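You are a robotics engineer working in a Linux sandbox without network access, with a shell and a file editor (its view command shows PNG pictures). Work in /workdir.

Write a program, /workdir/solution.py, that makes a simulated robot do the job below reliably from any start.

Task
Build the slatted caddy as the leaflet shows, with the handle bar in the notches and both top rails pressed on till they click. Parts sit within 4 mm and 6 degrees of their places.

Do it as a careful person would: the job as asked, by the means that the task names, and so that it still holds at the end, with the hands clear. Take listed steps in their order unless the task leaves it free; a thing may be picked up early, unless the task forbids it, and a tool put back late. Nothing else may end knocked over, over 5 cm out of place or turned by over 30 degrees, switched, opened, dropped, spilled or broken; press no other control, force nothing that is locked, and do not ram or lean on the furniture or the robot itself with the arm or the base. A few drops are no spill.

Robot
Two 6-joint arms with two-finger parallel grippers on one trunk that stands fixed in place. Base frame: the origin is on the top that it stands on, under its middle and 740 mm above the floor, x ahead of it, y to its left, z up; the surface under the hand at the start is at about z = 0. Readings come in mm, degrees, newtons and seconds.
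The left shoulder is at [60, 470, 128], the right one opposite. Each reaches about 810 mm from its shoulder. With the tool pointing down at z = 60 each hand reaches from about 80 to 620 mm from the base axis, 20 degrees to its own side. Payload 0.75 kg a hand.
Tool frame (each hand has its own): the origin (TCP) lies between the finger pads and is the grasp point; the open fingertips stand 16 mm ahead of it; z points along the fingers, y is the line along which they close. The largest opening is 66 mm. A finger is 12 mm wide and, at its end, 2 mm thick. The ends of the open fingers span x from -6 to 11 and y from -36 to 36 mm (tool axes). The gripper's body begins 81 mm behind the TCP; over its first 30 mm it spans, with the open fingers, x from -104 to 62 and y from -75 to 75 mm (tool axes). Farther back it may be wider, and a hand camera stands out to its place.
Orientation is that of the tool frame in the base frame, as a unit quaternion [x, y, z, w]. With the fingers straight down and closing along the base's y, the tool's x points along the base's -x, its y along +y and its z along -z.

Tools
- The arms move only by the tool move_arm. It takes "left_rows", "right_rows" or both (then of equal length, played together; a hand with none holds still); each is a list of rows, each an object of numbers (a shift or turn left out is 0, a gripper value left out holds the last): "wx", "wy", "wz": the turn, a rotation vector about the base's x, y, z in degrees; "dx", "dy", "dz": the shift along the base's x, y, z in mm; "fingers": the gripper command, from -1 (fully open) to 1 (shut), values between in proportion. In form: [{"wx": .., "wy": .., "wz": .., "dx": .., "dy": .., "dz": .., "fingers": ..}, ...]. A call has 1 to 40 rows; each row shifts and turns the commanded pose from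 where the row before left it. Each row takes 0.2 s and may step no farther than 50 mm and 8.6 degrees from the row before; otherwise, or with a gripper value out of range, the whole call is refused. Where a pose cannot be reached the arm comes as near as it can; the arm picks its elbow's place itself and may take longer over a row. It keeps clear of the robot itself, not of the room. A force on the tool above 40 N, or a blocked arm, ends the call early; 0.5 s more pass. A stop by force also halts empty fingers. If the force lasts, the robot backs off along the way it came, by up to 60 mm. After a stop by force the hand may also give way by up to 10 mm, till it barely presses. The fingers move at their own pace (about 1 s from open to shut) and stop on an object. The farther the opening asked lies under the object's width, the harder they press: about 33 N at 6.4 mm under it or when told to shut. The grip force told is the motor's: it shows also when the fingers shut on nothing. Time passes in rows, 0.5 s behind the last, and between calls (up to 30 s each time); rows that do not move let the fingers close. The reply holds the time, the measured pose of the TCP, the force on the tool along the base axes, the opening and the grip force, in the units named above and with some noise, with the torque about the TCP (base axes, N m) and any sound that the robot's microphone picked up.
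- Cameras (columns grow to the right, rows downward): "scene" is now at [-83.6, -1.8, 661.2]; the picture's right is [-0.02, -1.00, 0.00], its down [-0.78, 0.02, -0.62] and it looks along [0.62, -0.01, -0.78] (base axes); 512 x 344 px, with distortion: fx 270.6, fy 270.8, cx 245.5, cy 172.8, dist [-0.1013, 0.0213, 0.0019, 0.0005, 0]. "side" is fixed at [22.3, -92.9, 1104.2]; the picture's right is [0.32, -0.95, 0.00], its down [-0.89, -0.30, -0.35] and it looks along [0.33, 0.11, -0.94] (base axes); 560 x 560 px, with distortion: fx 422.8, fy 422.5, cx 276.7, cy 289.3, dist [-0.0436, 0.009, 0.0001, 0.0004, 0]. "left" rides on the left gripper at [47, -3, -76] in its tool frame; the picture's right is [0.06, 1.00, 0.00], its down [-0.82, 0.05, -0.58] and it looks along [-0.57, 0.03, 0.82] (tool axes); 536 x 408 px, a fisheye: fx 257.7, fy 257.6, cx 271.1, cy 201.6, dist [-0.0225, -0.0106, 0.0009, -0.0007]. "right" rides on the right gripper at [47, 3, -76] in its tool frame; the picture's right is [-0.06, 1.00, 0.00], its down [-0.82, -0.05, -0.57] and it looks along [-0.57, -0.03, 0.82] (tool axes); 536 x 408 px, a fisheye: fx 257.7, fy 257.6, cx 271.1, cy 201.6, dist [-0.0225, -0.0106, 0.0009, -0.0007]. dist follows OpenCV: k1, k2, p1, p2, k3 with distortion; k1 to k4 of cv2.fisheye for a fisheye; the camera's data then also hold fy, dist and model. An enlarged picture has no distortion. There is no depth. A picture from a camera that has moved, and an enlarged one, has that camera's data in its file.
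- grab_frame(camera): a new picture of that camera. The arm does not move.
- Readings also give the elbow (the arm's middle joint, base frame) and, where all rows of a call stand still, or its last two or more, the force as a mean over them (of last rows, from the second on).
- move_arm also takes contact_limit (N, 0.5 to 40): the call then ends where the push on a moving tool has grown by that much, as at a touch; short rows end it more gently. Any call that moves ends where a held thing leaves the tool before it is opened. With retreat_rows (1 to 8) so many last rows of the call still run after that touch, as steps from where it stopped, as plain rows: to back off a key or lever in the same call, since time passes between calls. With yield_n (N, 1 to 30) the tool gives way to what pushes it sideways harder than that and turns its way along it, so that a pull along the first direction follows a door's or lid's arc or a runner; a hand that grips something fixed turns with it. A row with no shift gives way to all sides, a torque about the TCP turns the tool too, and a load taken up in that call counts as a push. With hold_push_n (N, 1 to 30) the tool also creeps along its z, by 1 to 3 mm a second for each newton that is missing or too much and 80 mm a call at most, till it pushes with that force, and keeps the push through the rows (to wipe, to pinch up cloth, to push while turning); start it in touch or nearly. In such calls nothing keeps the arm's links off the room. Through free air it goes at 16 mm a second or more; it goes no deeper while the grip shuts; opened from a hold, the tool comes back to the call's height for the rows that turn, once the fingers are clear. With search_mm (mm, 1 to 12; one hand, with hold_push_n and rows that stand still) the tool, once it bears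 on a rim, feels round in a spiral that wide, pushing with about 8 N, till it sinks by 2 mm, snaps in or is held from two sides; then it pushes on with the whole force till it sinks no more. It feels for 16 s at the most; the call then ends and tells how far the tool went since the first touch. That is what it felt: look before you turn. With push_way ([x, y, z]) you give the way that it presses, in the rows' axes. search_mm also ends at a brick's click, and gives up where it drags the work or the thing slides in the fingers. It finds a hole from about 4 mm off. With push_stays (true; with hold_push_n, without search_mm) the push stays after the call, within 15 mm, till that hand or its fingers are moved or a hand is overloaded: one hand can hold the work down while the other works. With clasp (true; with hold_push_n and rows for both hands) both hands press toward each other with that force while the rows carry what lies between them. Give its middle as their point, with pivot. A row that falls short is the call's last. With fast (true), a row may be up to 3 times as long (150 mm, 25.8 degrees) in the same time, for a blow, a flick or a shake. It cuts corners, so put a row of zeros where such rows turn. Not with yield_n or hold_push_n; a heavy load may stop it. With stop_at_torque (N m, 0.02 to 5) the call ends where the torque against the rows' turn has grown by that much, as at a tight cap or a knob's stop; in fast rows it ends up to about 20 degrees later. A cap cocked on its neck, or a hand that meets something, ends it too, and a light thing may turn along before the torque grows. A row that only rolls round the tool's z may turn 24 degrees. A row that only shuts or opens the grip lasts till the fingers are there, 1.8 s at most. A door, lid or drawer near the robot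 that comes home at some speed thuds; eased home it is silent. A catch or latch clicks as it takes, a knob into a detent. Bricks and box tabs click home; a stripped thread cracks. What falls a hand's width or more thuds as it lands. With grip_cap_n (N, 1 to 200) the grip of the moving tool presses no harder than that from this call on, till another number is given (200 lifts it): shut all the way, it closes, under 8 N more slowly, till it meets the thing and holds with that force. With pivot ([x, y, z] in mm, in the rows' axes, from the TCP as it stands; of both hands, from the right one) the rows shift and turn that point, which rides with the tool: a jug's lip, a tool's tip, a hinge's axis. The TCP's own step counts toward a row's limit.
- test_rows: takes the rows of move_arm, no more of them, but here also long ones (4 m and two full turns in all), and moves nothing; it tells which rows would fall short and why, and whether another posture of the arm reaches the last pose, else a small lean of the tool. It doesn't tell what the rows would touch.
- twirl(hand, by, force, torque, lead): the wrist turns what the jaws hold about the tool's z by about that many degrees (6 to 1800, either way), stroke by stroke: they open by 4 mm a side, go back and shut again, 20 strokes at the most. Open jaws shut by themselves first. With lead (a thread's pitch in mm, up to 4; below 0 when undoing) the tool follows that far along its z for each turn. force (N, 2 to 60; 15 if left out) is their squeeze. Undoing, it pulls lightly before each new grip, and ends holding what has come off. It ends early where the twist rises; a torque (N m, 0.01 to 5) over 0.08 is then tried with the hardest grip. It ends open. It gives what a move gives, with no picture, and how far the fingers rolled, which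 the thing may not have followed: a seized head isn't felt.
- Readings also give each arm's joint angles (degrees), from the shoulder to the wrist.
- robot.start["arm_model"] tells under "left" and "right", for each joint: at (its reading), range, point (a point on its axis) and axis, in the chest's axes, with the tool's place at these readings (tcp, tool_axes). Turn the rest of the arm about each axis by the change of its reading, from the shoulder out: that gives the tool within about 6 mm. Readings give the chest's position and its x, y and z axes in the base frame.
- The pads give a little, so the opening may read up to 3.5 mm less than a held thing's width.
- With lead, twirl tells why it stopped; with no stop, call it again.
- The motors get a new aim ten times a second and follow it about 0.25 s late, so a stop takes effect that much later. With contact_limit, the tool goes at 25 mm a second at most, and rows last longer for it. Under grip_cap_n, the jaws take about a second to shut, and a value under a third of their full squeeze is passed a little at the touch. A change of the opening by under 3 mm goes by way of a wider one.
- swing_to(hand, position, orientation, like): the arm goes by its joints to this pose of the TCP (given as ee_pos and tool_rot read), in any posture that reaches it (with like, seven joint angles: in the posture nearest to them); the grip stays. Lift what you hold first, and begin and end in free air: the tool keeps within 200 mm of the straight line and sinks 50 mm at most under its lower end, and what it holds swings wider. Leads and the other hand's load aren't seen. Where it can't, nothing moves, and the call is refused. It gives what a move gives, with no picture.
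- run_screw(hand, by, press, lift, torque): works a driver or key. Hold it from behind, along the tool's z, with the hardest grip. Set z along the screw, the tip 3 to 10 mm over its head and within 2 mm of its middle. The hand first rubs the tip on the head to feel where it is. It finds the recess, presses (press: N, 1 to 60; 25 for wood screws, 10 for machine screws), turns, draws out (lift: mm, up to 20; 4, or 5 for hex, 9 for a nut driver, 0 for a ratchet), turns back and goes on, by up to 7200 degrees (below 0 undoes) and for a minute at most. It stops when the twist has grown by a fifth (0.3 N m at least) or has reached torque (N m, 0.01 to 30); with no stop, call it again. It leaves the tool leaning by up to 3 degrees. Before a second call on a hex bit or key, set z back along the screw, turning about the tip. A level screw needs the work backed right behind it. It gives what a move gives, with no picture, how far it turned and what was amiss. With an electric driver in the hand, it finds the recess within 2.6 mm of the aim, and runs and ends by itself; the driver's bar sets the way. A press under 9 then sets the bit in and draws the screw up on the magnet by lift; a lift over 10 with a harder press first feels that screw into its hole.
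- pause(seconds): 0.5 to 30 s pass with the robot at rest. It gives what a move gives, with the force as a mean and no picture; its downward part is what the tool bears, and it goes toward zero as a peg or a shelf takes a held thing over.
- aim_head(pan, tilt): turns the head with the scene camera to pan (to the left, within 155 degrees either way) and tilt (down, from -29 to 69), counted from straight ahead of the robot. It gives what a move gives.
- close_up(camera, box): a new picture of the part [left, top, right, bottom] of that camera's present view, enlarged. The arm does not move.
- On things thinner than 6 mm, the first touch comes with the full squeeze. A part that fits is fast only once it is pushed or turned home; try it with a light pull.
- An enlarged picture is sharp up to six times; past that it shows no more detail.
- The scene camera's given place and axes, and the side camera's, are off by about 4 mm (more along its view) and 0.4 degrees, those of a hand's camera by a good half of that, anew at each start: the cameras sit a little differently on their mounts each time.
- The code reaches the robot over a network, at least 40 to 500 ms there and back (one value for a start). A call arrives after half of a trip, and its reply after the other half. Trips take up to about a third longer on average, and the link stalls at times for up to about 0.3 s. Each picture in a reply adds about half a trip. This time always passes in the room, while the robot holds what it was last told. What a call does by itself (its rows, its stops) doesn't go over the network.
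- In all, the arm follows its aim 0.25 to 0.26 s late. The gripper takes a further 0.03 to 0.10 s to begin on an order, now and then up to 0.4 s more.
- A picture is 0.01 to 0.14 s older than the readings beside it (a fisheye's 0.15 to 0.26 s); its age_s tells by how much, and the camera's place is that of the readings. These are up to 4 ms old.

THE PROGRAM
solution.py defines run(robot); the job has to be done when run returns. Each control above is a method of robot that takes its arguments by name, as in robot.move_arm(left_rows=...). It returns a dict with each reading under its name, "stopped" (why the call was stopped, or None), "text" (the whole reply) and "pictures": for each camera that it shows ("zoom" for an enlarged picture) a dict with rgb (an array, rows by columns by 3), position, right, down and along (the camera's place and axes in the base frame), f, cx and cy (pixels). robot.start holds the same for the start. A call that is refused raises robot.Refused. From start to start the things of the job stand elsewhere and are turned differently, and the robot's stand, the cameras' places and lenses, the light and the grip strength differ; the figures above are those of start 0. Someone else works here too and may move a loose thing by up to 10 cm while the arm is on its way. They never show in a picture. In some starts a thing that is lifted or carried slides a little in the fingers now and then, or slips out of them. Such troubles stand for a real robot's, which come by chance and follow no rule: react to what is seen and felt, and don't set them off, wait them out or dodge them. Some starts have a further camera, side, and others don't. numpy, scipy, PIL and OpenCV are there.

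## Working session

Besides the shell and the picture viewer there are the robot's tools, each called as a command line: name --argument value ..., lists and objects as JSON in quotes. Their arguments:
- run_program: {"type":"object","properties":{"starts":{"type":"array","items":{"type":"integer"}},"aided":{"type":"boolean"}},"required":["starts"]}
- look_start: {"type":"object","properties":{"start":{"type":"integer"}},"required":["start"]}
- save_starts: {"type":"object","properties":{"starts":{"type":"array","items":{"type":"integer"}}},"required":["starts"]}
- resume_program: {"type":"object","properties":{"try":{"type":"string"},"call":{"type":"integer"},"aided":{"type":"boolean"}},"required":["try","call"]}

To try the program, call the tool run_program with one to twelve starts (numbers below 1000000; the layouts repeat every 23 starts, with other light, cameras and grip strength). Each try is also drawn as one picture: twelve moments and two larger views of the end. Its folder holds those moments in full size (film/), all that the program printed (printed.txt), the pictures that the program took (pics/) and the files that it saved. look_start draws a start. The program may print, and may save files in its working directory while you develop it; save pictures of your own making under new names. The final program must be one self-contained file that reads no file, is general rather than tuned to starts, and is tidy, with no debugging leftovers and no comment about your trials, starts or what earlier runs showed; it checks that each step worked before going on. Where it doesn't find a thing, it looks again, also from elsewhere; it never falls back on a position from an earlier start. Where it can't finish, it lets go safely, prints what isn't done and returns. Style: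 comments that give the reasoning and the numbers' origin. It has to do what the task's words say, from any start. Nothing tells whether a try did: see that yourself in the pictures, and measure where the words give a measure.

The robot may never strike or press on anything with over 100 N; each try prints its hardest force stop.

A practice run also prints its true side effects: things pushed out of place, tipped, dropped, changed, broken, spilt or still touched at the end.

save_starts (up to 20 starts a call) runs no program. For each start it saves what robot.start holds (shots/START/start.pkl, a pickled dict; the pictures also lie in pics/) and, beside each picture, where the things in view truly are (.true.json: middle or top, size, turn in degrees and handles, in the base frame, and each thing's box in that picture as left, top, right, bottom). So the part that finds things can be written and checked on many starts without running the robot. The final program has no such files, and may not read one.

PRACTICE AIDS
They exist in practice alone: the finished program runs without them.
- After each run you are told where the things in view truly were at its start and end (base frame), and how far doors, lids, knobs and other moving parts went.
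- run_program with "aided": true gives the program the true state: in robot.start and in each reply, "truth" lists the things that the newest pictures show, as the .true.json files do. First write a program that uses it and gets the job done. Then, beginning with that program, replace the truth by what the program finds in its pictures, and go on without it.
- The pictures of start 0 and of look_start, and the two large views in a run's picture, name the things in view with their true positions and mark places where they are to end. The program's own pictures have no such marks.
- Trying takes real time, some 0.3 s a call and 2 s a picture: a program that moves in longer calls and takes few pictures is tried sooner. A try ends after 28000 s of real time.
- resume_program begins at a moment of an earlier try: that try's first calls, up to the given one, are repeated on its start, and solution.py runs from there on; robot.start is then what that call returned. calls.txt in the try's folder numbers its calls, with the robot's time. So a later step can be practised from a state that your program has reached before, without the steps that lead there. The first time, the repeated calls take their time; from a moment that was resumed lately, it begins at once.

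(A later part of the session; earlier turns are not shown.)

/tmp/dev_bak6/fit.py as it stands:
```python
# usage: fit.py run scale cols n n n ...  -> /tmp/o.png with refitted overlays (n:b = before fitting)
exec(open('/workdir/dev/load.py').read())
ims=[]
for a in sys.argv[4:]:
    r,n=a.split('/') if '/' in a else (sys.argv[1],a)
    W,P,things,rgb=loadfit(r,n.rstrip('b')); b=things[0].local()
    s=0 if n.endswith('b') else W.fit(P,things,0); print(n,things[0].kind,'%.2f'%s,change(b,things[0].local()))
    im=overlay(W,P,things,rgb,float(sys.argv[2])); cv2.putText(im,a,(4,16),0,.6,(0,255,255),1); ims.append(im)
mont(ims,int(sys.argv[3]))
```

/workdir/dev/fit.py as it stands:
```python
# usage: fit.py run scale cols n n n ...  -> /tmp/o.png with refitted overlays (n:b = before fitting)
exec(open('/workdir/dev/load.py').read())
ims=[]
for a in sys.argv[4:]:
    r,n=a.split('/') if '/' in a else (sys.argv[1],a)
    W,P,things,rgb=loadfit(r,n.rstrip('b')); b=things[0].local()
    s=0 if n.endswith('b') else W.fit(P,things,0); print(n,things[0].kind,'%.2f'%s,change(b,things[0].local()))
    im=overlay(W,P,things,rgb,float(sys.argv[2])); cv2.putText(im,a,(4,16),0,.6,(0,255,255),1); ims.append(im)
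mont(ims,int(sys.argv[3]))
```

resume_program --try "023_start3" --call 127 --aided true

```text
start 3: the program ran to its end; ended at 1036 s after 375 calls; force stops 0; side effects: none; picture: runs/026_start3/film.png
truly, at the start (base frame, mm): caddy base middle [285.0, -46.0, 59.0], turned -131.0 degrees; long side slat middle [163.0, 271.0, 31.0], turned -105.0 degrees; plain end slat middle [404.0, -262.0, 31.0], turned -91.0 degrees; long side slat middle [213.0, 258.0, 31.0], turned -105.0 degrees; plain end slat middle [352.0, -261.0, 31.0], turned -91.0 degrees; long side slat middle [264.0, 244.0, 31.0], turned -105.0 degrees; notched end slat middle [300.0, -260.0, 31.0], turned -91.0 degrees; long side slat middle [314.0, 231.0, 31.0], turned -105.0 degrees; notched end slat middle [248.0, -259.0, 31.0], turned -91.0 degrees; handle bar middle [468.0, 291.0, 9.0], turned -129.0 degrees; top rail middle [76.0, -321.0, 8.0], turned -76.0 degrees; top rail middle [268.0, -499.0, 8.0], turned 25.0 degrees; slat holder middle [239.0, 251.0, 10.0], turned -105.0 degrees; slat holder middle [326.0, -261.0, 10.0], turned -91.0 degrees; leaflet middle [625.0, -121.0, 133.0], turned -92.0 degrees
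truly, at the end (base frame, mm): caddy base middle [222.0, 13.0, 59.0], turned 147.0 degrees; long side slat middle [257.0, 64.0, 39.0], turned 147.0 degrees; plain end slat middle [139.0, 68.0, 39.0], turned 57.0 degrees; long side slat middle [188.0, -40.0, 39.0], turned 147.0 degrees; plain end slat middle [306.0, -42.0, 39.0], turned -123.0 degrees; long side slat middle [257.0, 64.0, 84.0], turned 147.0 degrees; notched end slat middle [137.0, 67.0, 84.0], turned -123.0 degrees; long side slat middle [189.0, -40.0, 84.0], turned -33.0 degrees; notched end slat middle [305.0, -42.0, 84.0], turned -123.0 degrees; handle bar middle [220.0, 13.0, 97.0], turned -33.0 degrees; top rail middle [136.0, 69.0, 114.0], turned 147.0 degrees; top rail middle [308.0, -43.0, 114.0], turned -33.0 degrees; slat holder middle [326.0, -261.0, 10.0], turned -91.0 degrees; slat holder middle [239.0, 251.0, 10.0], turned -105.0 degrees
s/023_start3/ck127.pkl
Setback: the top rail is not where it was.
Setback: the top rail is not as it was gripped.
Setback: the top rail is not as it was gripped.
Setback: the right arm was held up (stopped in row 12 (right hand): the held thing left the tool; the commanded pose is now the measured one).
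Setback: the right arm was held up (stopped in row 8 (right hand): the held thing left the tool; the commanded pose is now the measured one).
The caddy is built.
real 784s cpu 71s
```

resume_program --try "023_start5" --call 77 --aided true

```text
start 5: the program ran to its end; ended at 822 s after 337 calls; force stops 0; side effects: none; picture: runs/027_start5/film.png
truly, at the start (base frame, mm): caddy base middle [224.0, -31.0, 59.0], turned 157.0 degrees; long side slat middle [111.0, 248.0, 31.0], turned -95.0 degrees; plain end slat middle [368.0, -334.0, 31.0], turned -103.0 degrees; long side slat middle [163.0, 243.0, 31.0], turned -95.0 degrees; plain end slat middle [317.0, -322.0, 31.0], turned -103.0 degrees; long side slat middle [214.0, 239.0, 31.0], turned -95.0 degrees; notched end slat middle [266.0, -311.0, 31.0], turned -103.0 degrees; long side slat middle [266.0, 235.0, 31.0], turned -95.0 degrees; notched end slat middle [215.0, -300.0, 31.0], turned -103.0 degrees; handle bar middle [394.0, 238.0, 9.0], turned -115.0 degrees; top rail middle [466.0, -313.0, 8.0], turned -156.0 degrees; top rail middle [336.0, -508.0, 8.0], turned -161.0 degrees; slat holder middle [189.0, 241.0, 10.0], turned -95.0 degrees; slat holder middle [291.0, -317.0, 10.0], turned -103.0 degrees; leaflet middle [615.0, 26.0, 133.0], turned -90.0 degrees
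truly, at the end (base frame, mm): caddy base middle [223.0, 5.0, 59.0], turned 148.0 degrees; long side slat middle [257.0, 57.0, 39.0], turned 148.0 degrees; plain end slat middle [139.0, 59.0, 39.0], turned 58.0 degrees; long side slat middle [190.0, -47.0, 39.0], turned 148.0 degrees; plain end slat middle [309.0, -48.0, 39.0], turned -122.0 degrees; long side slat middle [255.0, 57.0, 84.0], turned 148.0 degrees; notched end slat middle [138.0, 57.0, 84.0], turned 58.0 degrees; long side slat middle [191.0, -49.0, 84.0], turned -32.0 degrees; notched end slat middle [308.0, -50.0, 84.0], turned 58.0 degrees; handle bar middle [224.0, 3.0, 97.0], turned -32.0 degrees; top rail middle [136.0, 59.0, 114.0], turned -32.0 degrees; top rail middle [311.0, -50.0, 114.0], turned -32.0 degrees; slat holder middle [291.0, -317.0, 10.0], turned -103.0 degrees; slat holder middle [188.0, 241.0, 10.0], turned -95.0 degrees
ns/023_start5/ck77.pkl
The caddy is built.
real 476s cpu 68s
```

resume_program --try "023_start2" --call 624 --aided true

```text
start 2: the program ran to its end; ended at 1592 s after 59 calls; force stops 0; side effects: none; picture: runs/028_start2/film.png
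truly, at the start (base frame, mm): caddy base middle [308.0, -45.0, 59.0], turned 29.0 degrees; long side slat middle [103.0, 195.0, 31.0], turned -89.0 degrees; plain end slat middle [379.0, -269.0, 31.0], turned -96.0 degrees; long side slat middle [155.0, 196.0, 31.0], turned -89.0 degrees; plain end slat middle [327.0, -263.0, 31.0], turned -96.0 degrees; long side slat middle [207.0, 198.0, 31.0], turned -89.0 degrees; notched end slat middle [276.0, -258.0, 31.0], turned -96.0 degrees; long side slat middle [259.0, 199.0, 31.0], turned -89.0 degrees; notched end slat middle [224.0, -253.0, 31.0], turned -96.0 degrees; handle bar middle [421.0, 343.0, 9.0], turned -73.0 degrees; top rail middle [400.0, -369.0, 8.0], turned 97.0 degrees; top rail middle [242.0, -466.0, 8.0], turned -91.0 degrees; slat holder middle [302.0, -261.0, 10.0], turned -96.0 degrees; leaflet middle [602.0, -90.0, 133.0], turned -89.0 degrees; slat holder middle [181.0, 197.0, 10.0], turned -89.0 degrees
truly, at the end (base frame, mm): caddy base middle [227.0, -32.0, 59.0], turned -38.0 degrees; long side slat middle [267.0, 16.0, 39.0], turned -38.0 degrees; plain end slat middle [149.0, 29.0, 39.0], turned 52.0 degrees; long side slat middle [190.0, -81.0, 39.0], turned 142.0 degrees; plain end slat middle [305.0, -95.0, 39.0], turned -129.0 degrees; long side slat middle [266.0, 16.0, 84.0], turned -38.0 degrees; notched end slat middle [149.0, 31.0, 84.0], turned 51.0 degrees; long side slat middle [190.0, -81.0, 84.0], turned -39.0 degrees; notched end slat middle [306.0, -94.0, 84.0], turned 52.0 degrees; handle bar middle [228.0, -33.0, 97.0], turned -38.0 degrees; top rail middle [308.0, -96.0, 114.0], turned 142.0 degrees; top rail middle [147.0, 32.0, 114.0], turned 142.0 degrees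; slat holder middle [301.0, -261.0, 10.0], turned -96.0 degrees
s/023_start2/ck624.pkl
The caddy is built.
real 151s cpu 55s
```

```bash
cd /workdir && tail -3 solution.py | cut -c1-120; echo 025; grep -E "RECOVER|TRUTH|TROUBLE|NUDGE|PASS|touch|slid|shifts|PLAN" runs/025_start6/dbg.txt | cut -c1-200 | head -40; echo 026; grep -E "RECOVER|TRUTH|TROUBLE|NUDGE|PASS|touch|slid|shifts|PLAN|in hand|opening|grip miss" runs/026_start3/dbg.txt | cut -c1-200 | tail -60
```

```text
LIMIT=900
DROPS=0
RESUME={747: '/workdir/runs/023_start6/ck381.pkl', 271: '/workdir/runs/023_start3/ck127.pkl', 163: '/workdir/runs/023_st
025
[401 779s] RECOVER found notched slat [ 200.6 -294.7   26.4] [ 0.  -0.7  0.8] 0.9719563571919424
[401 779s] TRUTH [('notched end slat', [223.0, -294.0, 31.0], -105.0), ('notched end slat', [199.0, -297.0, 28.0], -105.0)]
[401 779s] shifts [[-29.0, -8.0, 14.0], [-48.0, 13.0, 17.0], [-48.0, -13.0, 17.0], [-13.0, -48.0, 22.0], [-49.0, 50.0, 17.0]]
[403 779s] NUDGE [-29.   -7.7   0. ] right [  -0.4   -0.2   -0.9  206.5 -291.3   50.1] 5
[408 807s] touch [ 1.9 -0.6 10.4] [ 1.   0.2 -2.9  0.2 -0.1  0.3]
[409 809s] slid [ 1.7  1.4 -0.8] [-29.1  -9.   -5.8   0.1   0.2   0.1]
[434 848s] RECOVER found notched slat [ 198.8 -293.1   26. ] [-0.   0.7  0.7] 0.9186779310918822
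[434 848s] TRUTH [('notched end slat', [223.0, -294.0, 31.0], -105.0), ('notched end slat', [198.0, -296.0, 27.0], -105.0)]
[434 848s] shifts [[-29.0, -8.0, 15.0], [-48.0, 13.0, 18.0], [-48.0, -13.0, 18.0], [-13.0, -48.0, 19.0], [-67.0, 19.0, 18.0]]
[436 848s] NUDGE [-29.   -7.5   0. ] right [  -0.4   -0.2   -0.9  204.6 -289.7   49.1] 5
[441 878s] touch [ 1.8 -1.2  9.8] [ 2.   0.7 -1.   0.2 -0.1 -0.1]
[442 880s] slid [ 1.7  1.4 -0.5] [-28.6  -7.3  -4.3   0.1  -0.1   0.4]
[466 920s] RECOVER found notched slat [ 197.7 -292.7   26.2] [-0.  -0.7  0.7] 0.93380054669122
[466 920s] TRUTH [('notched end slat', [223.0, -294.0, 31.0], -105.0), ('notched end slat', [198.0, -297.0, 27.0], -105.0)]
[466 920s] shifts [[-29.0, -8.0, 15.0], [-48.0, -13.0, 18.0], [-13.0, -48.0, 18.0], [-48.0, 13.0, 18.0], [-67.0, 19.0, 18.0]]
[468 920s] NUDGE [-29.   -7.5   0. ] right [  -0.4   -0.2   -0.9  203.5 -289.3   49.3] 5
[473 949s] touch [ 3.8 -1.9 13.8] [ 2.   0.6 -0.8  0.3 -0.5  0.4]
[474 952s] slid [ 1.7  1.5 -0.6] [-25.4  -7.2  -2.7   0.6  -0.6   0.5]
[499 991s] RECOVER found notched slat [ 197.1 -292.3   26.3] [-0.  -0.7  0.7] 0.9285212286466156
[499 991s] TRUTH [('notched end slat', [223.0, -294.0, 31.0], -105.0), ('notched end slat', [198.0, -297.0, 27.0], -105.0)]
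[499 991s] shifts [[-29.0, -8.0, 15.0], [-48.0, 13.0, 19.0], [-48.0, -13.0, 19.0], [-13.0, -48.0, 17.0], [-21.0, -21.0, 11.0]]
[501 991s] NUDGE [-29.   -7.5   0. ] right [  -0.4   -0.2   -0.9  202.9 -288.9   49.3] 5
[506 1016s] touch [ 3.7  0.5 13.5] [ 2.   0.5 -0.8  0.1 -0.1 -0.1]
[507 1019s] slid [ 1.4  1.4 -0.5] [-25.4  -7.1  -3.1   0.4  -0.5  -0.2]
[533 1057s] RECOVER found notched slat [ 196.4 -292.4   26.7] [ 0.  -0.7  0.7] 0.9612720202913311
[533 1057s] TRUTH [('notched end slat', [223.0, -294.0, 31.0], -105.0), ('notched end slat', [198.0, -297.0, 27.0], -105.0)]
[533 1057s] shifts [[-29.0, -8.0, 15.0], [-48.0, 13.0, 18.0], [-48.0, -13.0, 19.0], [-13.0, -48.0, 21.0], [-67.0, 19.0, 19.0]]
[535 1057s] NUDGE [-29.   -7.6   0. ] right [  -0.4   -0.2   -0.9  202.2 -289.    50. ] 5
[540 1084s] touch [ 2.5 -0.5 10.1] [ 2.1  0.9 -1.3  0.2 -0.1  0.4]
[541 1086s] slid [ 1.7  1.7 -0.4] [-29.3  -7.3  -4.9   0.    0.4   0.9]
[565 1125s] RECOVER found notched slat [ 196.9 -290.4   26.9] [ 0.  -0.7  0.7] 0.9762691038768722
[565 1125s] TRUTH [('notched end slat', [222.0, -294.0, 31.0], -105.0), ('notched end slat', [199.0, -295.0, 28.0], -105.0)]
[565 1125s] shifts [[-29.0, -8.0, 13.0], [-13.0, -48.0, 21.0], [-48.0, -13.0, 18.0], [-48.0, 13.0, 16.0], [-21.0, -21.0, 12.0]]
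[570 1125s] NUDGE [-29.   -7.7   0. ] right [   0.2   -0.4   -0.9  193.5 -284.5   50.4] 5
[575 1156s] touch [-3.1  0.1 13.8] [ 0.6  0.9 -0.9 -0.2 -0.3  0.8]
[576 1158s] slid [ 1.   1.8 -1. ] [-27.4  -4.7  -3.5   0.3  -0.4   0.7]
[600 1202s] RECOVER found notched slat [ 197.3 -290.5   26.5] [ 0.  -0.7  0.7] 0.9465513896610319
[600 1202s] TRUTH [('notched end slat', [223.0, -295.0, 32.0], -105.0), ('notched end slat', [199.0, -295.0, 27.0], -105.0)]
[600 1202s] shifts [[-29.0, -8.0, 13.0], [-21.0, -21.0, 13.0], [-48.0, 13.0, 18.0], [-13.0, -48.0, 21.0], [-48.0, -13.0, 19.0]]
[606 1202s] NUDGE [-29.   -7.7   0. ] right [   0.2   -0.4   -0.9  193.9 -284.6   49.7] 5
026
[143 301s] RECOVER found end slat [303.4 -44.6  39. ] [-0.  0.  1.] 0.9765303323191341
[143 301s] TRUTH [('plain end slat', [307.0, -43.0, 39.0], -124.0)]
[144 301s] PLAN pick end slat right [ 0.   0.  12.5] [ 0.2 -0.  -1. ] [ 0.  -0.2 -1. ]
[150 323s] grip miss [ 0.4  0.3 -1.6  0.1  0.2  0.4] [0.1 0.  0.2]
[151 324s] opening 11.0 [-0.4  0.3  1.6]
[153 327s] in hand [-0.5  0.1 -0.   0.   0.1  0.1] 11.0
[154 327s] PLAN put end slat right [-100.     0.    38.5] [  83.3   35.3   72.6   -5.9   62.5 -149.1]
[171 364s] PLAN pick long slat left [35.   0.  12.5] [ 0. -0. -1.] [ 0. -0. -1.]
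[181 397s] grip miss [ 0.6 -0.5 -0.6  0.2  0.2  0.3] [-0.5 -0.1  0.7]
[182 398s] opening 11.1 [ 0.3 -0.9  0.8]
[184 401s] in hand [-0.6  0.1  0.2 -0.  -0.2 -0.3] 11.1
[184 401s] PLAN put long slat left [ 0.  62.  83.5] [  63.    26.8   77.6   -1.1   73.8 -152.2]
[204 438s] PLAN pick long slat left [35.   0.  12.5] [-0.1 -0.  -1. ] [-0.  -0.1 -1. ]
[211 455s] grip miss [-0.6  0.2 -1.8 -0.2 -0.2  0. ] [ 0.2 -0.2  0.9]
[212 456s] opening 10.9 [-0.4  0.9  1.7]
[214 460s] in hand [ 1.   0.2  1.1 -0.   0.6 -0.2] 10.9
[215 460s] PLAN put long slat left [  0.  -62.   83.5] [81.4 27.7 76.2 -6.1 69.9 47.6]
[235 495s] PLAN pick notched slat right [22.   0.  12.5] [ 0. -0. -1.] [ 0.  0. -1.]
[245 523s] grip miss [-0.1  0.1 -1.5 -0.1 -0.3 -0.4] [-0.1  0.2  1.2]
[246 524s] opening 11.4 [-0.5  0.3  1.5]
[248 527s] in hand [-0.2 -0.1  0.9  0.4  0.7  0.2] 11.4
[248 527s] PLAN put notched slat right [100.    0.   83.5] [59.8 24.8 80.4  0.4 74.9  4.5]
[268 559s] PLAN pick notched slat right [22.   0.  12.5] [-0.1 -0.  -1. ] [ 0.   0.1 -1. ]
[279 579s] grip miss [ 0.2 -0.9  2.5  0.4  0.   0. ] [0.2 0.3 0.3]
[280 581s] opening 11.2 [0.1 0.1 0.3]
[282 584s] in hand [-0.2 -0.  -2.8 -0.5  0.5  0.1] 11.2
[283 584s] PLAN put notched slat right [-100.     0.    83.5] [83.6 32.2 69.2 -3.5 73.9 29.5]
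[299 612s] PLAN pick handle bar left [50.   0.  10.5] [ 0. -0. -1.] [ 0.  0. -1.]
[309 642s] grip miss [-0.9 -0.4  0.5  0.1 -0.1 -0.1] [-0.2 -0.3  0.9]
[310 643s] opening 27.0 [-1.   0.3  1.7]
[312 646s] in hand [ 1.7  0.4 -0.4  0.   0.3 -0.4] 27.0
[313 646s] PLAN put handle bar left [ 0.   0.  97.5] [75.3 19.7 86.6 -1.2 71.6 39.9]
[334 682s] PLAN pick top rail right [38.   0.  12.8] [-0.2 -0.  -1. ] [-0.2 -0.1 -1. ]
[340 706s] TROUBLE the top rail is not where it was
[352 728s] PLAN pick top rail right [38.   0.  12.2] [-0.1 -0.  -1. ] [-0.1 -0.  -1. ]
[360 752s] grip miss [-0.7 -0.4 -0.6 -0.4 -0.4 -0.4] [0.2 0.5 0.1]
[361 754s] opening 39.4 [ 0.8 -0.2  3.2]
[363 757s] TROUBLE the top rail is not as it was gripped
[370 776s] PLAN put top rail right [103.    0.  113.5] [59.8 16.7 87.5 -0.3 70.2  4.9]
[373 784s] TROUBLE the top rail is not as it was gripped
[388 816s] PLAN pick top rail right [ 0.   0.  12.2] [ 0.1  0.  -1. ] [-0.   0.1 -1. ]
[394 835s] grip miss [-0.8  0.5  0.4  0.1 -0.1  0.1] [-0.1 -0.   0.7]
[395 836s] opening 39.0 [ 0.4 -0.7  1.7]
[396 839s] TROUBLE the right arm was held up (stopped in row 12 (right hand): the held thing left the tool; the commanded pose is now the measured one)
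[407 856s] PLAN pick top rail right [ 0.   0.  12.2] [ 0.1  0.  -1. ] [-0.   0.1 -1. ]
[416 880s] grip miss [-0.5 -0.1  0.1 -0.2  0.1  0.1] [ 0.5 -0.5  1.2]
[417 882s] opening 39.3 [ 0.8 -0.6  2.5]
[419 885s] in hand [ 0.6  0.  -0.7  0.   0.2 -0. ] 39.3
[419 885s] PLAN put top rail right [103.    0.  113.5] [59.7 24.5 75.6 -0.1 74.5  4.5]
[440 922s] PLAN pick top rail right [38.   0.  12.2] [-0.1 -0.  -1. ] [ 0.1 -0.  -1. ]
[446 937s] grip miss [-0.1  0.  -0.4 -0.3 -0.3 -0.3] [0.1 0.3 1.1]
[447 938s] opening 39.0 [0.1 0.5 2.3]
[449 941s] in hand [ 0.1 -0.2  0.3  0.1  0.1  0.3] 39.0
[450 941s] PLAN put top rail right [-103.     0.   113.5] [84.6 28.2 69.5 -2.7 77.7 29.6]
[451 944s] TROUBLE the right arm was held up (stopped in row 8 (right hand): the held thing left the tool; the commanded pose is now the measured one)
[461 956s] PLAN pick top rail right [-38.    0.   12.2] [ 0.1  0.  -1. ] [ 0.1 -0.  -1. ]
[469 974s] grip miss [-0.2  0.1  0.5  0.5 -0.   0.2] [ 0.1 -0.2  0.8]
[470 975s] opening 39.1 [-0.7 -0.3  3.1]
[472 978s] in hand [ 0.2  0.1 -0.4 -0.1 -0.1 -0.2] 39.1
[473 978s] PLAN put top rail right [-103.     0.   113.5] [84.6 28.4 69.1 -2.9 78.  30.1]
```

View /workdir/runs/026_start3/film.png

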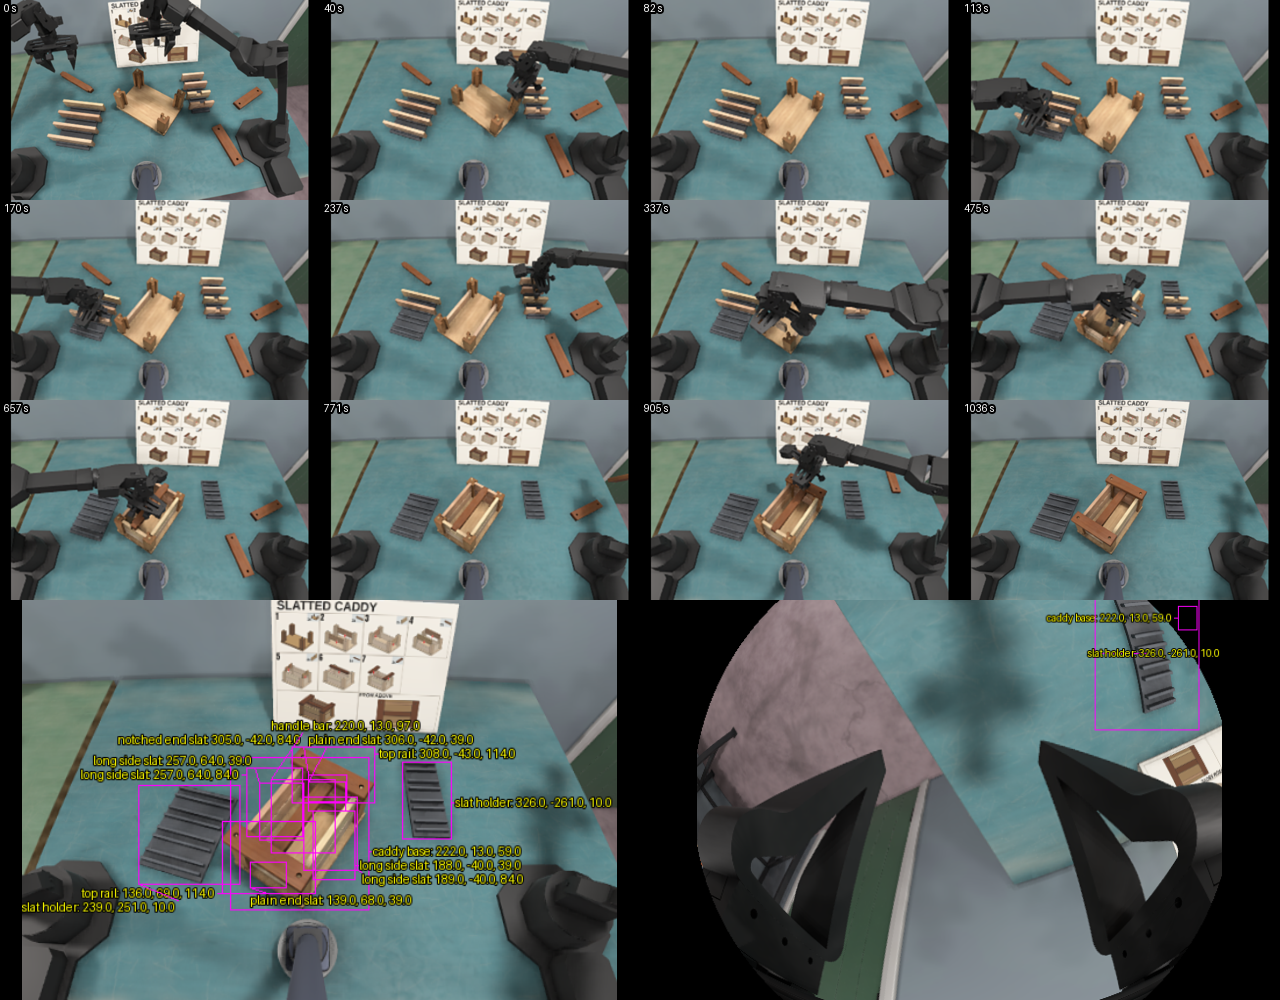

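```bash
cd /workdir && awk -F'[][ ]' '$2>=338 && $2<=376' runs/026_start3/dbg.txt | cut -c1-200 | head -70
```

```text
[340 706s]    fit135 right top railx1 0.00 d=0.0/0.0
[340 706s]    fit136 right top railx1 0.00 d=0.0/0.0
[340 706s] TROUBLE the top rail is not where it was
[340 706s] checkpoint
[348 728s]    fit137 scene basex10 0.99 d=0.1/0.0
[348 728s]    fit138 scene long slatx1 1.00 d=0.0/0.0
[348 728s] SEATED long slat [-0.9  0.2 -0.7 -0.7  0.1 -0.1] 0.9999999999999998
[348 728s]    fit139 scene long slatx1 1.00 d=0.0/0.0
[348 728s] SEATED long slat [ 1.1  0.2 -0.7  0.4  0.   0.1] 1.0
[348 728s]    fit140 scene long slatx1 0.00 d=0.0/0.0
[348 728s] SEATED long slat [-0.1 -0.8 -0.9  0.1 -0.1  0. ] nan
[348 728s]    fit141 scene long slatx1 0.98 d=0.0/0.0
[348 728s] SEATED long slat [-0.1 -0.3  0.1  0.4 -0.1 -0.3] 0.9845651702810169
[348 728s]    fit142 scene notched slatx1 1.00 d=0.2/0.1
[348 728s] SEATED notched slat [ 0.1  0.3 -0.2  0.1 -0.2  0. ] 1.0000000000000002
[348 728s]    fit143 scene notched slatx1 0.99 d=0.2/0.1
[348 728s] SEATED notched slat [ 0.7 -0.3 -0.9  0.7 -0.1  0. ] 0.9874574092095547
[348 728s]    fit144 scene end slatx1 0.95 d=0.1/0.0
[348 728s] SEATED end slat [ 0.2 -0.6 -0.2 -0.6  0.   0.1] 0.9497517939355474
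[348 728s]    fit145 scene end slatx1 0.00 d=0.0/0.0
[348 728s] SEATED end slat [ 0.3  0.1 -1.3  0.2 -0.5  0.6] nan
[348 728s]    fit146 scene handle barx1 0.98 d=0.2/0.1
[348 728s] SEATED handle bar [-0.7  1.4 -1.1 -0.2  0.1 -0.2] 0.979560981242682
[349 728s]    fit147 scene top railx1 1.00 d=0.1/0.0
[350 728s]    fit148 scene top railx1 1.00 d=0.0/0.0
[351 728s]    fit149 scene top railx1 1.00 d=0.0/0.0
[351 728s]    fit150 scene top railx1 1.00 d=4.4/1.2
[351 728s] survey [('leaflet', [530.0, -120.0, 0.0], -3), ('base', [222.0, 13.0, 1.0], -33), ('long holder', [235.0, 252.0, -1.0], 76), ('end holder', [327.0, -259.0, -1.0], -91), ('top rail', [270.0,
[351 728s] checkpoint
[352 728s] PLAN pick top rail right [38.   0.  12.2] [-0.1 -0.  -1. ] [-0.1 -0.  -1. ]
[356 746s]    fit151 right top railx1 1.00 d=1.1/0.3
[358 748s]    fit152 right top railx1 1.00 d=0.3/0.2
[360 752s] grip miss [-0.7 -0.4 -0.6 -0.4 -0.4 -0.4] [0.2 0.5 0.1]
[361 754s] opening 39.4 [ 0.8 -0.2  3.2]
[363 757s]    fit153 right top railx1 0.01 d=0.0/0.0
[363 757s]    fit154 right top railx1 0.58 d=0.0/0.0
[363 757s] TROUBLE the top rail is not as it was gripped
[363 757s] checkpoint
[369 776s]    fit155 scene basex10 0.99 d=0.2/0.0
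[369 776s]    fit156 scene long slatx1 1.00 d=0.0/0.0
[369 776s] SEATED long slat [-1.   0.2 -0.7 -0.8  0.1 -0.1] 0.9982805143292
[369 776s]    fit157 scene long slatx1 1.00 d=0.0/0.0
[369 776s] SEATED long slat [ 1.   0.2 -0.7  0.4  0.   0.1] 1.0
[369 776s]    fit158 scene long slatx1 0.00 d=0.0/0.0
[369 776s] SEATED long slat [-0.1 -0.8 -0.9  0.1 -0.1  0. ] nan
[369 776s]    fit159 scene long slatx1 0.99 d=0.0/0.0
[369 776s] SEATED long slat [-0.1 -0.3  0.1  0.4 -0.1 -0.3] 0.990529141509391
[369 776s]    fit160 scene notched slatx1 1.00 d=0.3/0.1
[369 776s] SEATED notched slat [ 0.4  0.4 -0.2  0.2 -0.1  0. ] 1.0
[369 776s]    fit161 scene notched slatx1 0.99 d=0.1/0.1
[369 776s] SEATED notched slat [ 0.9 -0.2 -1.   0.8 -0.1 -0. ] 0.993250439131818
[369 776s]    fit162 scene end slatx1 0.99 d=0.1/0.0
[369 776s] SEATED end slat [ 0.2 -0.7 -0.1 -0.7  0.   0.1] 0.9866548606534236
[369 776s]    fit163 scene end slatx1 0.00 d=0.0/0.0
[369 776s] SEATED end slat [ 0.3  0.1 -1.2  0.2 -0.4  0.6] nan
[369 776s]    fit164 scene handle barx1 0.98 d=0.1/0.1
[369 776s] SEATED handle bar [-0.7  1.4 -1.1 -0.4  0.1 -0.2] 0.9792038050581133
[370 776s]    fit165 scene top railx1 1.00 d=0.0/0.0
[370 776s] survey [('leaflet', [530.0, -120.0, 0.0], -3), ('base', [222.0, 13.0, 1.0], -33), ('long holder', [235.0, 252.0, -1.0], 76), ('end holder', [327.0, -259.0, -1.0], -91), ('top rail', [270.0,
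[370 776s] checkpoint
[370 776s] PLAN put top rail right [103.    0.  113.5] [59.8 16.7 87.5 -0.3 70.2  4.9]
[373 784s]    fit166 right basex10 0.99 d=0.8/0.2
[373 784s]    fit167 scene basex10 0.95 d=1.4/0.1
[373 784s]    fit168 right top railx1 0.06 d=0.0/0.0
[373 784s]    fit169 scene top railx1 0.07 d=0.0/0.0
[373 784s]    fit170 right top railx1 0.37 d=0.0/0.0
[373 784s]    fit171 scene top railx1 0.26 d=0.0/0.0
[373 784s] TROUBLE the top rail is not as it was gripped
[373 784s] checkpoint
```

```bash
cd /workdir && cat dev/load.py && python dev/fit.py 026_start3 0.6 3 135b 152 154 170 171 && awk -F'[][ ]' '$2>=374 && $2<=400' runs/026_start3/dbg.txt | grep -v -E "SEATED|slatx1|barx1" | cut -c1-330 | head -40
```

```text
import glob, json, pickle, sys, os, time
for _f in sorted(glob.glob('/workdir/dev/p[0-9]_*.py')): exec(compile(open(_f).read(),_f,'exec'))
np.set_printoptions(precision=2,suppress=True,linewidth=200)
def undist(p):
    K=np.array([[p['f'],0,p['cx']],[0,p['fy'],p['cy']],[0,0,1]]); f=p['f']*.92; K2=np.array([[f,0,p['cx']],[0,f,p['cy']],[0,0,1]])
    q=dict(p); q['rgb']=cv2.undistort(p['rgb'],K,np.array(p['dist']),None,K2); q['f']=f; return q
def campose(p):
    u,_,v=np.linalg.svd(np.array([p['right'],p['down'],p['along']]).T); m=pose(p['position']); m[:3,:3]=u@v; return m
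def truth(n):
    T={}
    for f in sorted(glob.glob(f'/workdir/shots/{n}/pics/*.true.json')):
        for t in json.load(open(f))['things']: T[(t['name'],*t['centre'])]=t
    return list(T.values())
def overlay(W,P,things,rgb,sc=1.5):
    E=Edges(W,P,things,W.state,np.zeros((len(W.state),1)),0); im=cv2.resize(rgb[...,::-1].copy(),None,fx=sc,fy=sc,interpolation=cv2.INTER_CUBIC)
    if len(E.pixels):
        m=E.pull(np.zeros(len(E.pixels)),.5)[0]
        for u,f,r,k in zip(E.pixels,E.free,E.rim,m):
            c=(0,0,255) if k<.2 and r else (0,255,0) if f else (255,255,0) if r else (255,0,255)
            u=((u+.5)*sc).astype(int); im[u[1]-1:u[1]+1,u[0]-1:u[0]+1]=c
    return im
def mont(ims,cols,out='/tmp/o.png'):
    H=max(i.shape[0] for i in ims); Wd=max(i.shape[1] for i in ims)
    ims=[cv2.copyMakeBorder(i,0,H-i.shape[0],0,Wd-i.shape[1],cv2.BORDER_CONSTANT) for i in ims]
    while len(ims)%cols: ims.append(np.zeros_like(ims[0]))
    cv2.imwrite(out,np.vstack([np.hstack(ims[r*cols:(r+1)*cols]) for r in range(len(ims)//cols)]))
def debug(*a): print(*a)
def checkpoint(b): pass
def _load(f,robot=None):
    import builtins; builtins._ns=globals()
    class U(pickle.Unpickler):
        def persistent_load(self,k): return robot if k=='robot' else SHAPES[k[6:]]
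    return U(open(f,'rb')).load()
def rundir(r): return r if os.path.isdir(r) else sorted(glob.glob(f'/workdir/runs/{r}*'))[0]
def picfile(d,call):
    calls=[int(l.split()[0]) for l in open(d+'/calls.txt') if 'close_up' in l]; files=sorted(glob.glob(d+'/pics/*_zoom.png'),key=lambda f:int(os.path.basename(f).split('_')[0]))
    return files[calls.index(call)-len(calls)]
def loadfit(r,n):
    d=rundir(r); W,meta,cam,things=_load(f'{d}/fits/{n}.pkl'); meta['rgb']=cv2.imread(picfile(d,meta['call']))[...,::-1].copy()
    return W,Picture(meta,cam),things,meta['rgb']
135b top rail 0.00 [0. 0. 0. 0. 0. 0.]
152 top rail 1.00 [ 0.11 -0.03  0.01 -0.14 -0.05  0.04]
154 top rail 0.58 [-1.58  0.21  0.26  0.03 11.26  0.19]
170 top rail 0.37 [-23.3    0.13 -10.15   0.03 -15.56  -0.28]
171 top rail 0.26 [-19.59   0.03  -6.89  -0.    -9.69  -0.04]
[379 806s] TEXT move_arm ["stopped in row 21 (right hand): the force on the tool changed by as much as was asked; the commanded pose now lies on the row's line, as far along as the tool got"]
[384 816s]    fit172 scene basex10 0.99 d=0.1/0.0
[385 816s]    fit182 scene top railx1 1.00 d=0.0/0.0
[386 816s]    fit183 scene top railx1 1.00 d=0.0/0.0
[387 816s]    fit184 scene top railx1 1.00 d=0.0/0.0
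[387 816s]    fit185 scene top railx1 1.00 d=6.8/3.3
[387 816s] survey [('leaflet', [530.0, -120.0, 0.0], -3), ('base', [221.0, 15.0, 1.0], -33), ('long holder', [235.0, 252.0, -1.0], 76), ('end holder', [327.0, -259.0, -1.0], -91), ('top rail', [270.0, -498.0, 7.0], 115), ('top rail', [446.0, -483.0, 8.0], 177)] lost []
[387 816s] checkpoint
[388 816s] PLAN pick top rail right [ 0.   0.  12.2] [ 0.1  0.  -1. ] [-0.   0.1 -1. ]
[391 830s]    fit186 right top railx1 1.00 d=1.1/0.1
[393 832s]    fit187 right top railx1 1.00 d=0.3/0.2
[394 835s] grip miss [-0.8  0.5  0.4  0.1 -0.1  0.1] [-0.1 -0.   0.7]
[395 836s] opening 39.0 [ 0.4 -0.7  1.7]
[396 839s] TEXT move_arm ['stopped in row 12 (right hand): the held thing left the tool; the commanded pose is now the measured one']
[396 839s] TROUBLE the right arm was held up (stopped in row 12 (right hand): the held thing left the tool; the commanded pose is now the measured one)
[396 839s] checkpoint
```

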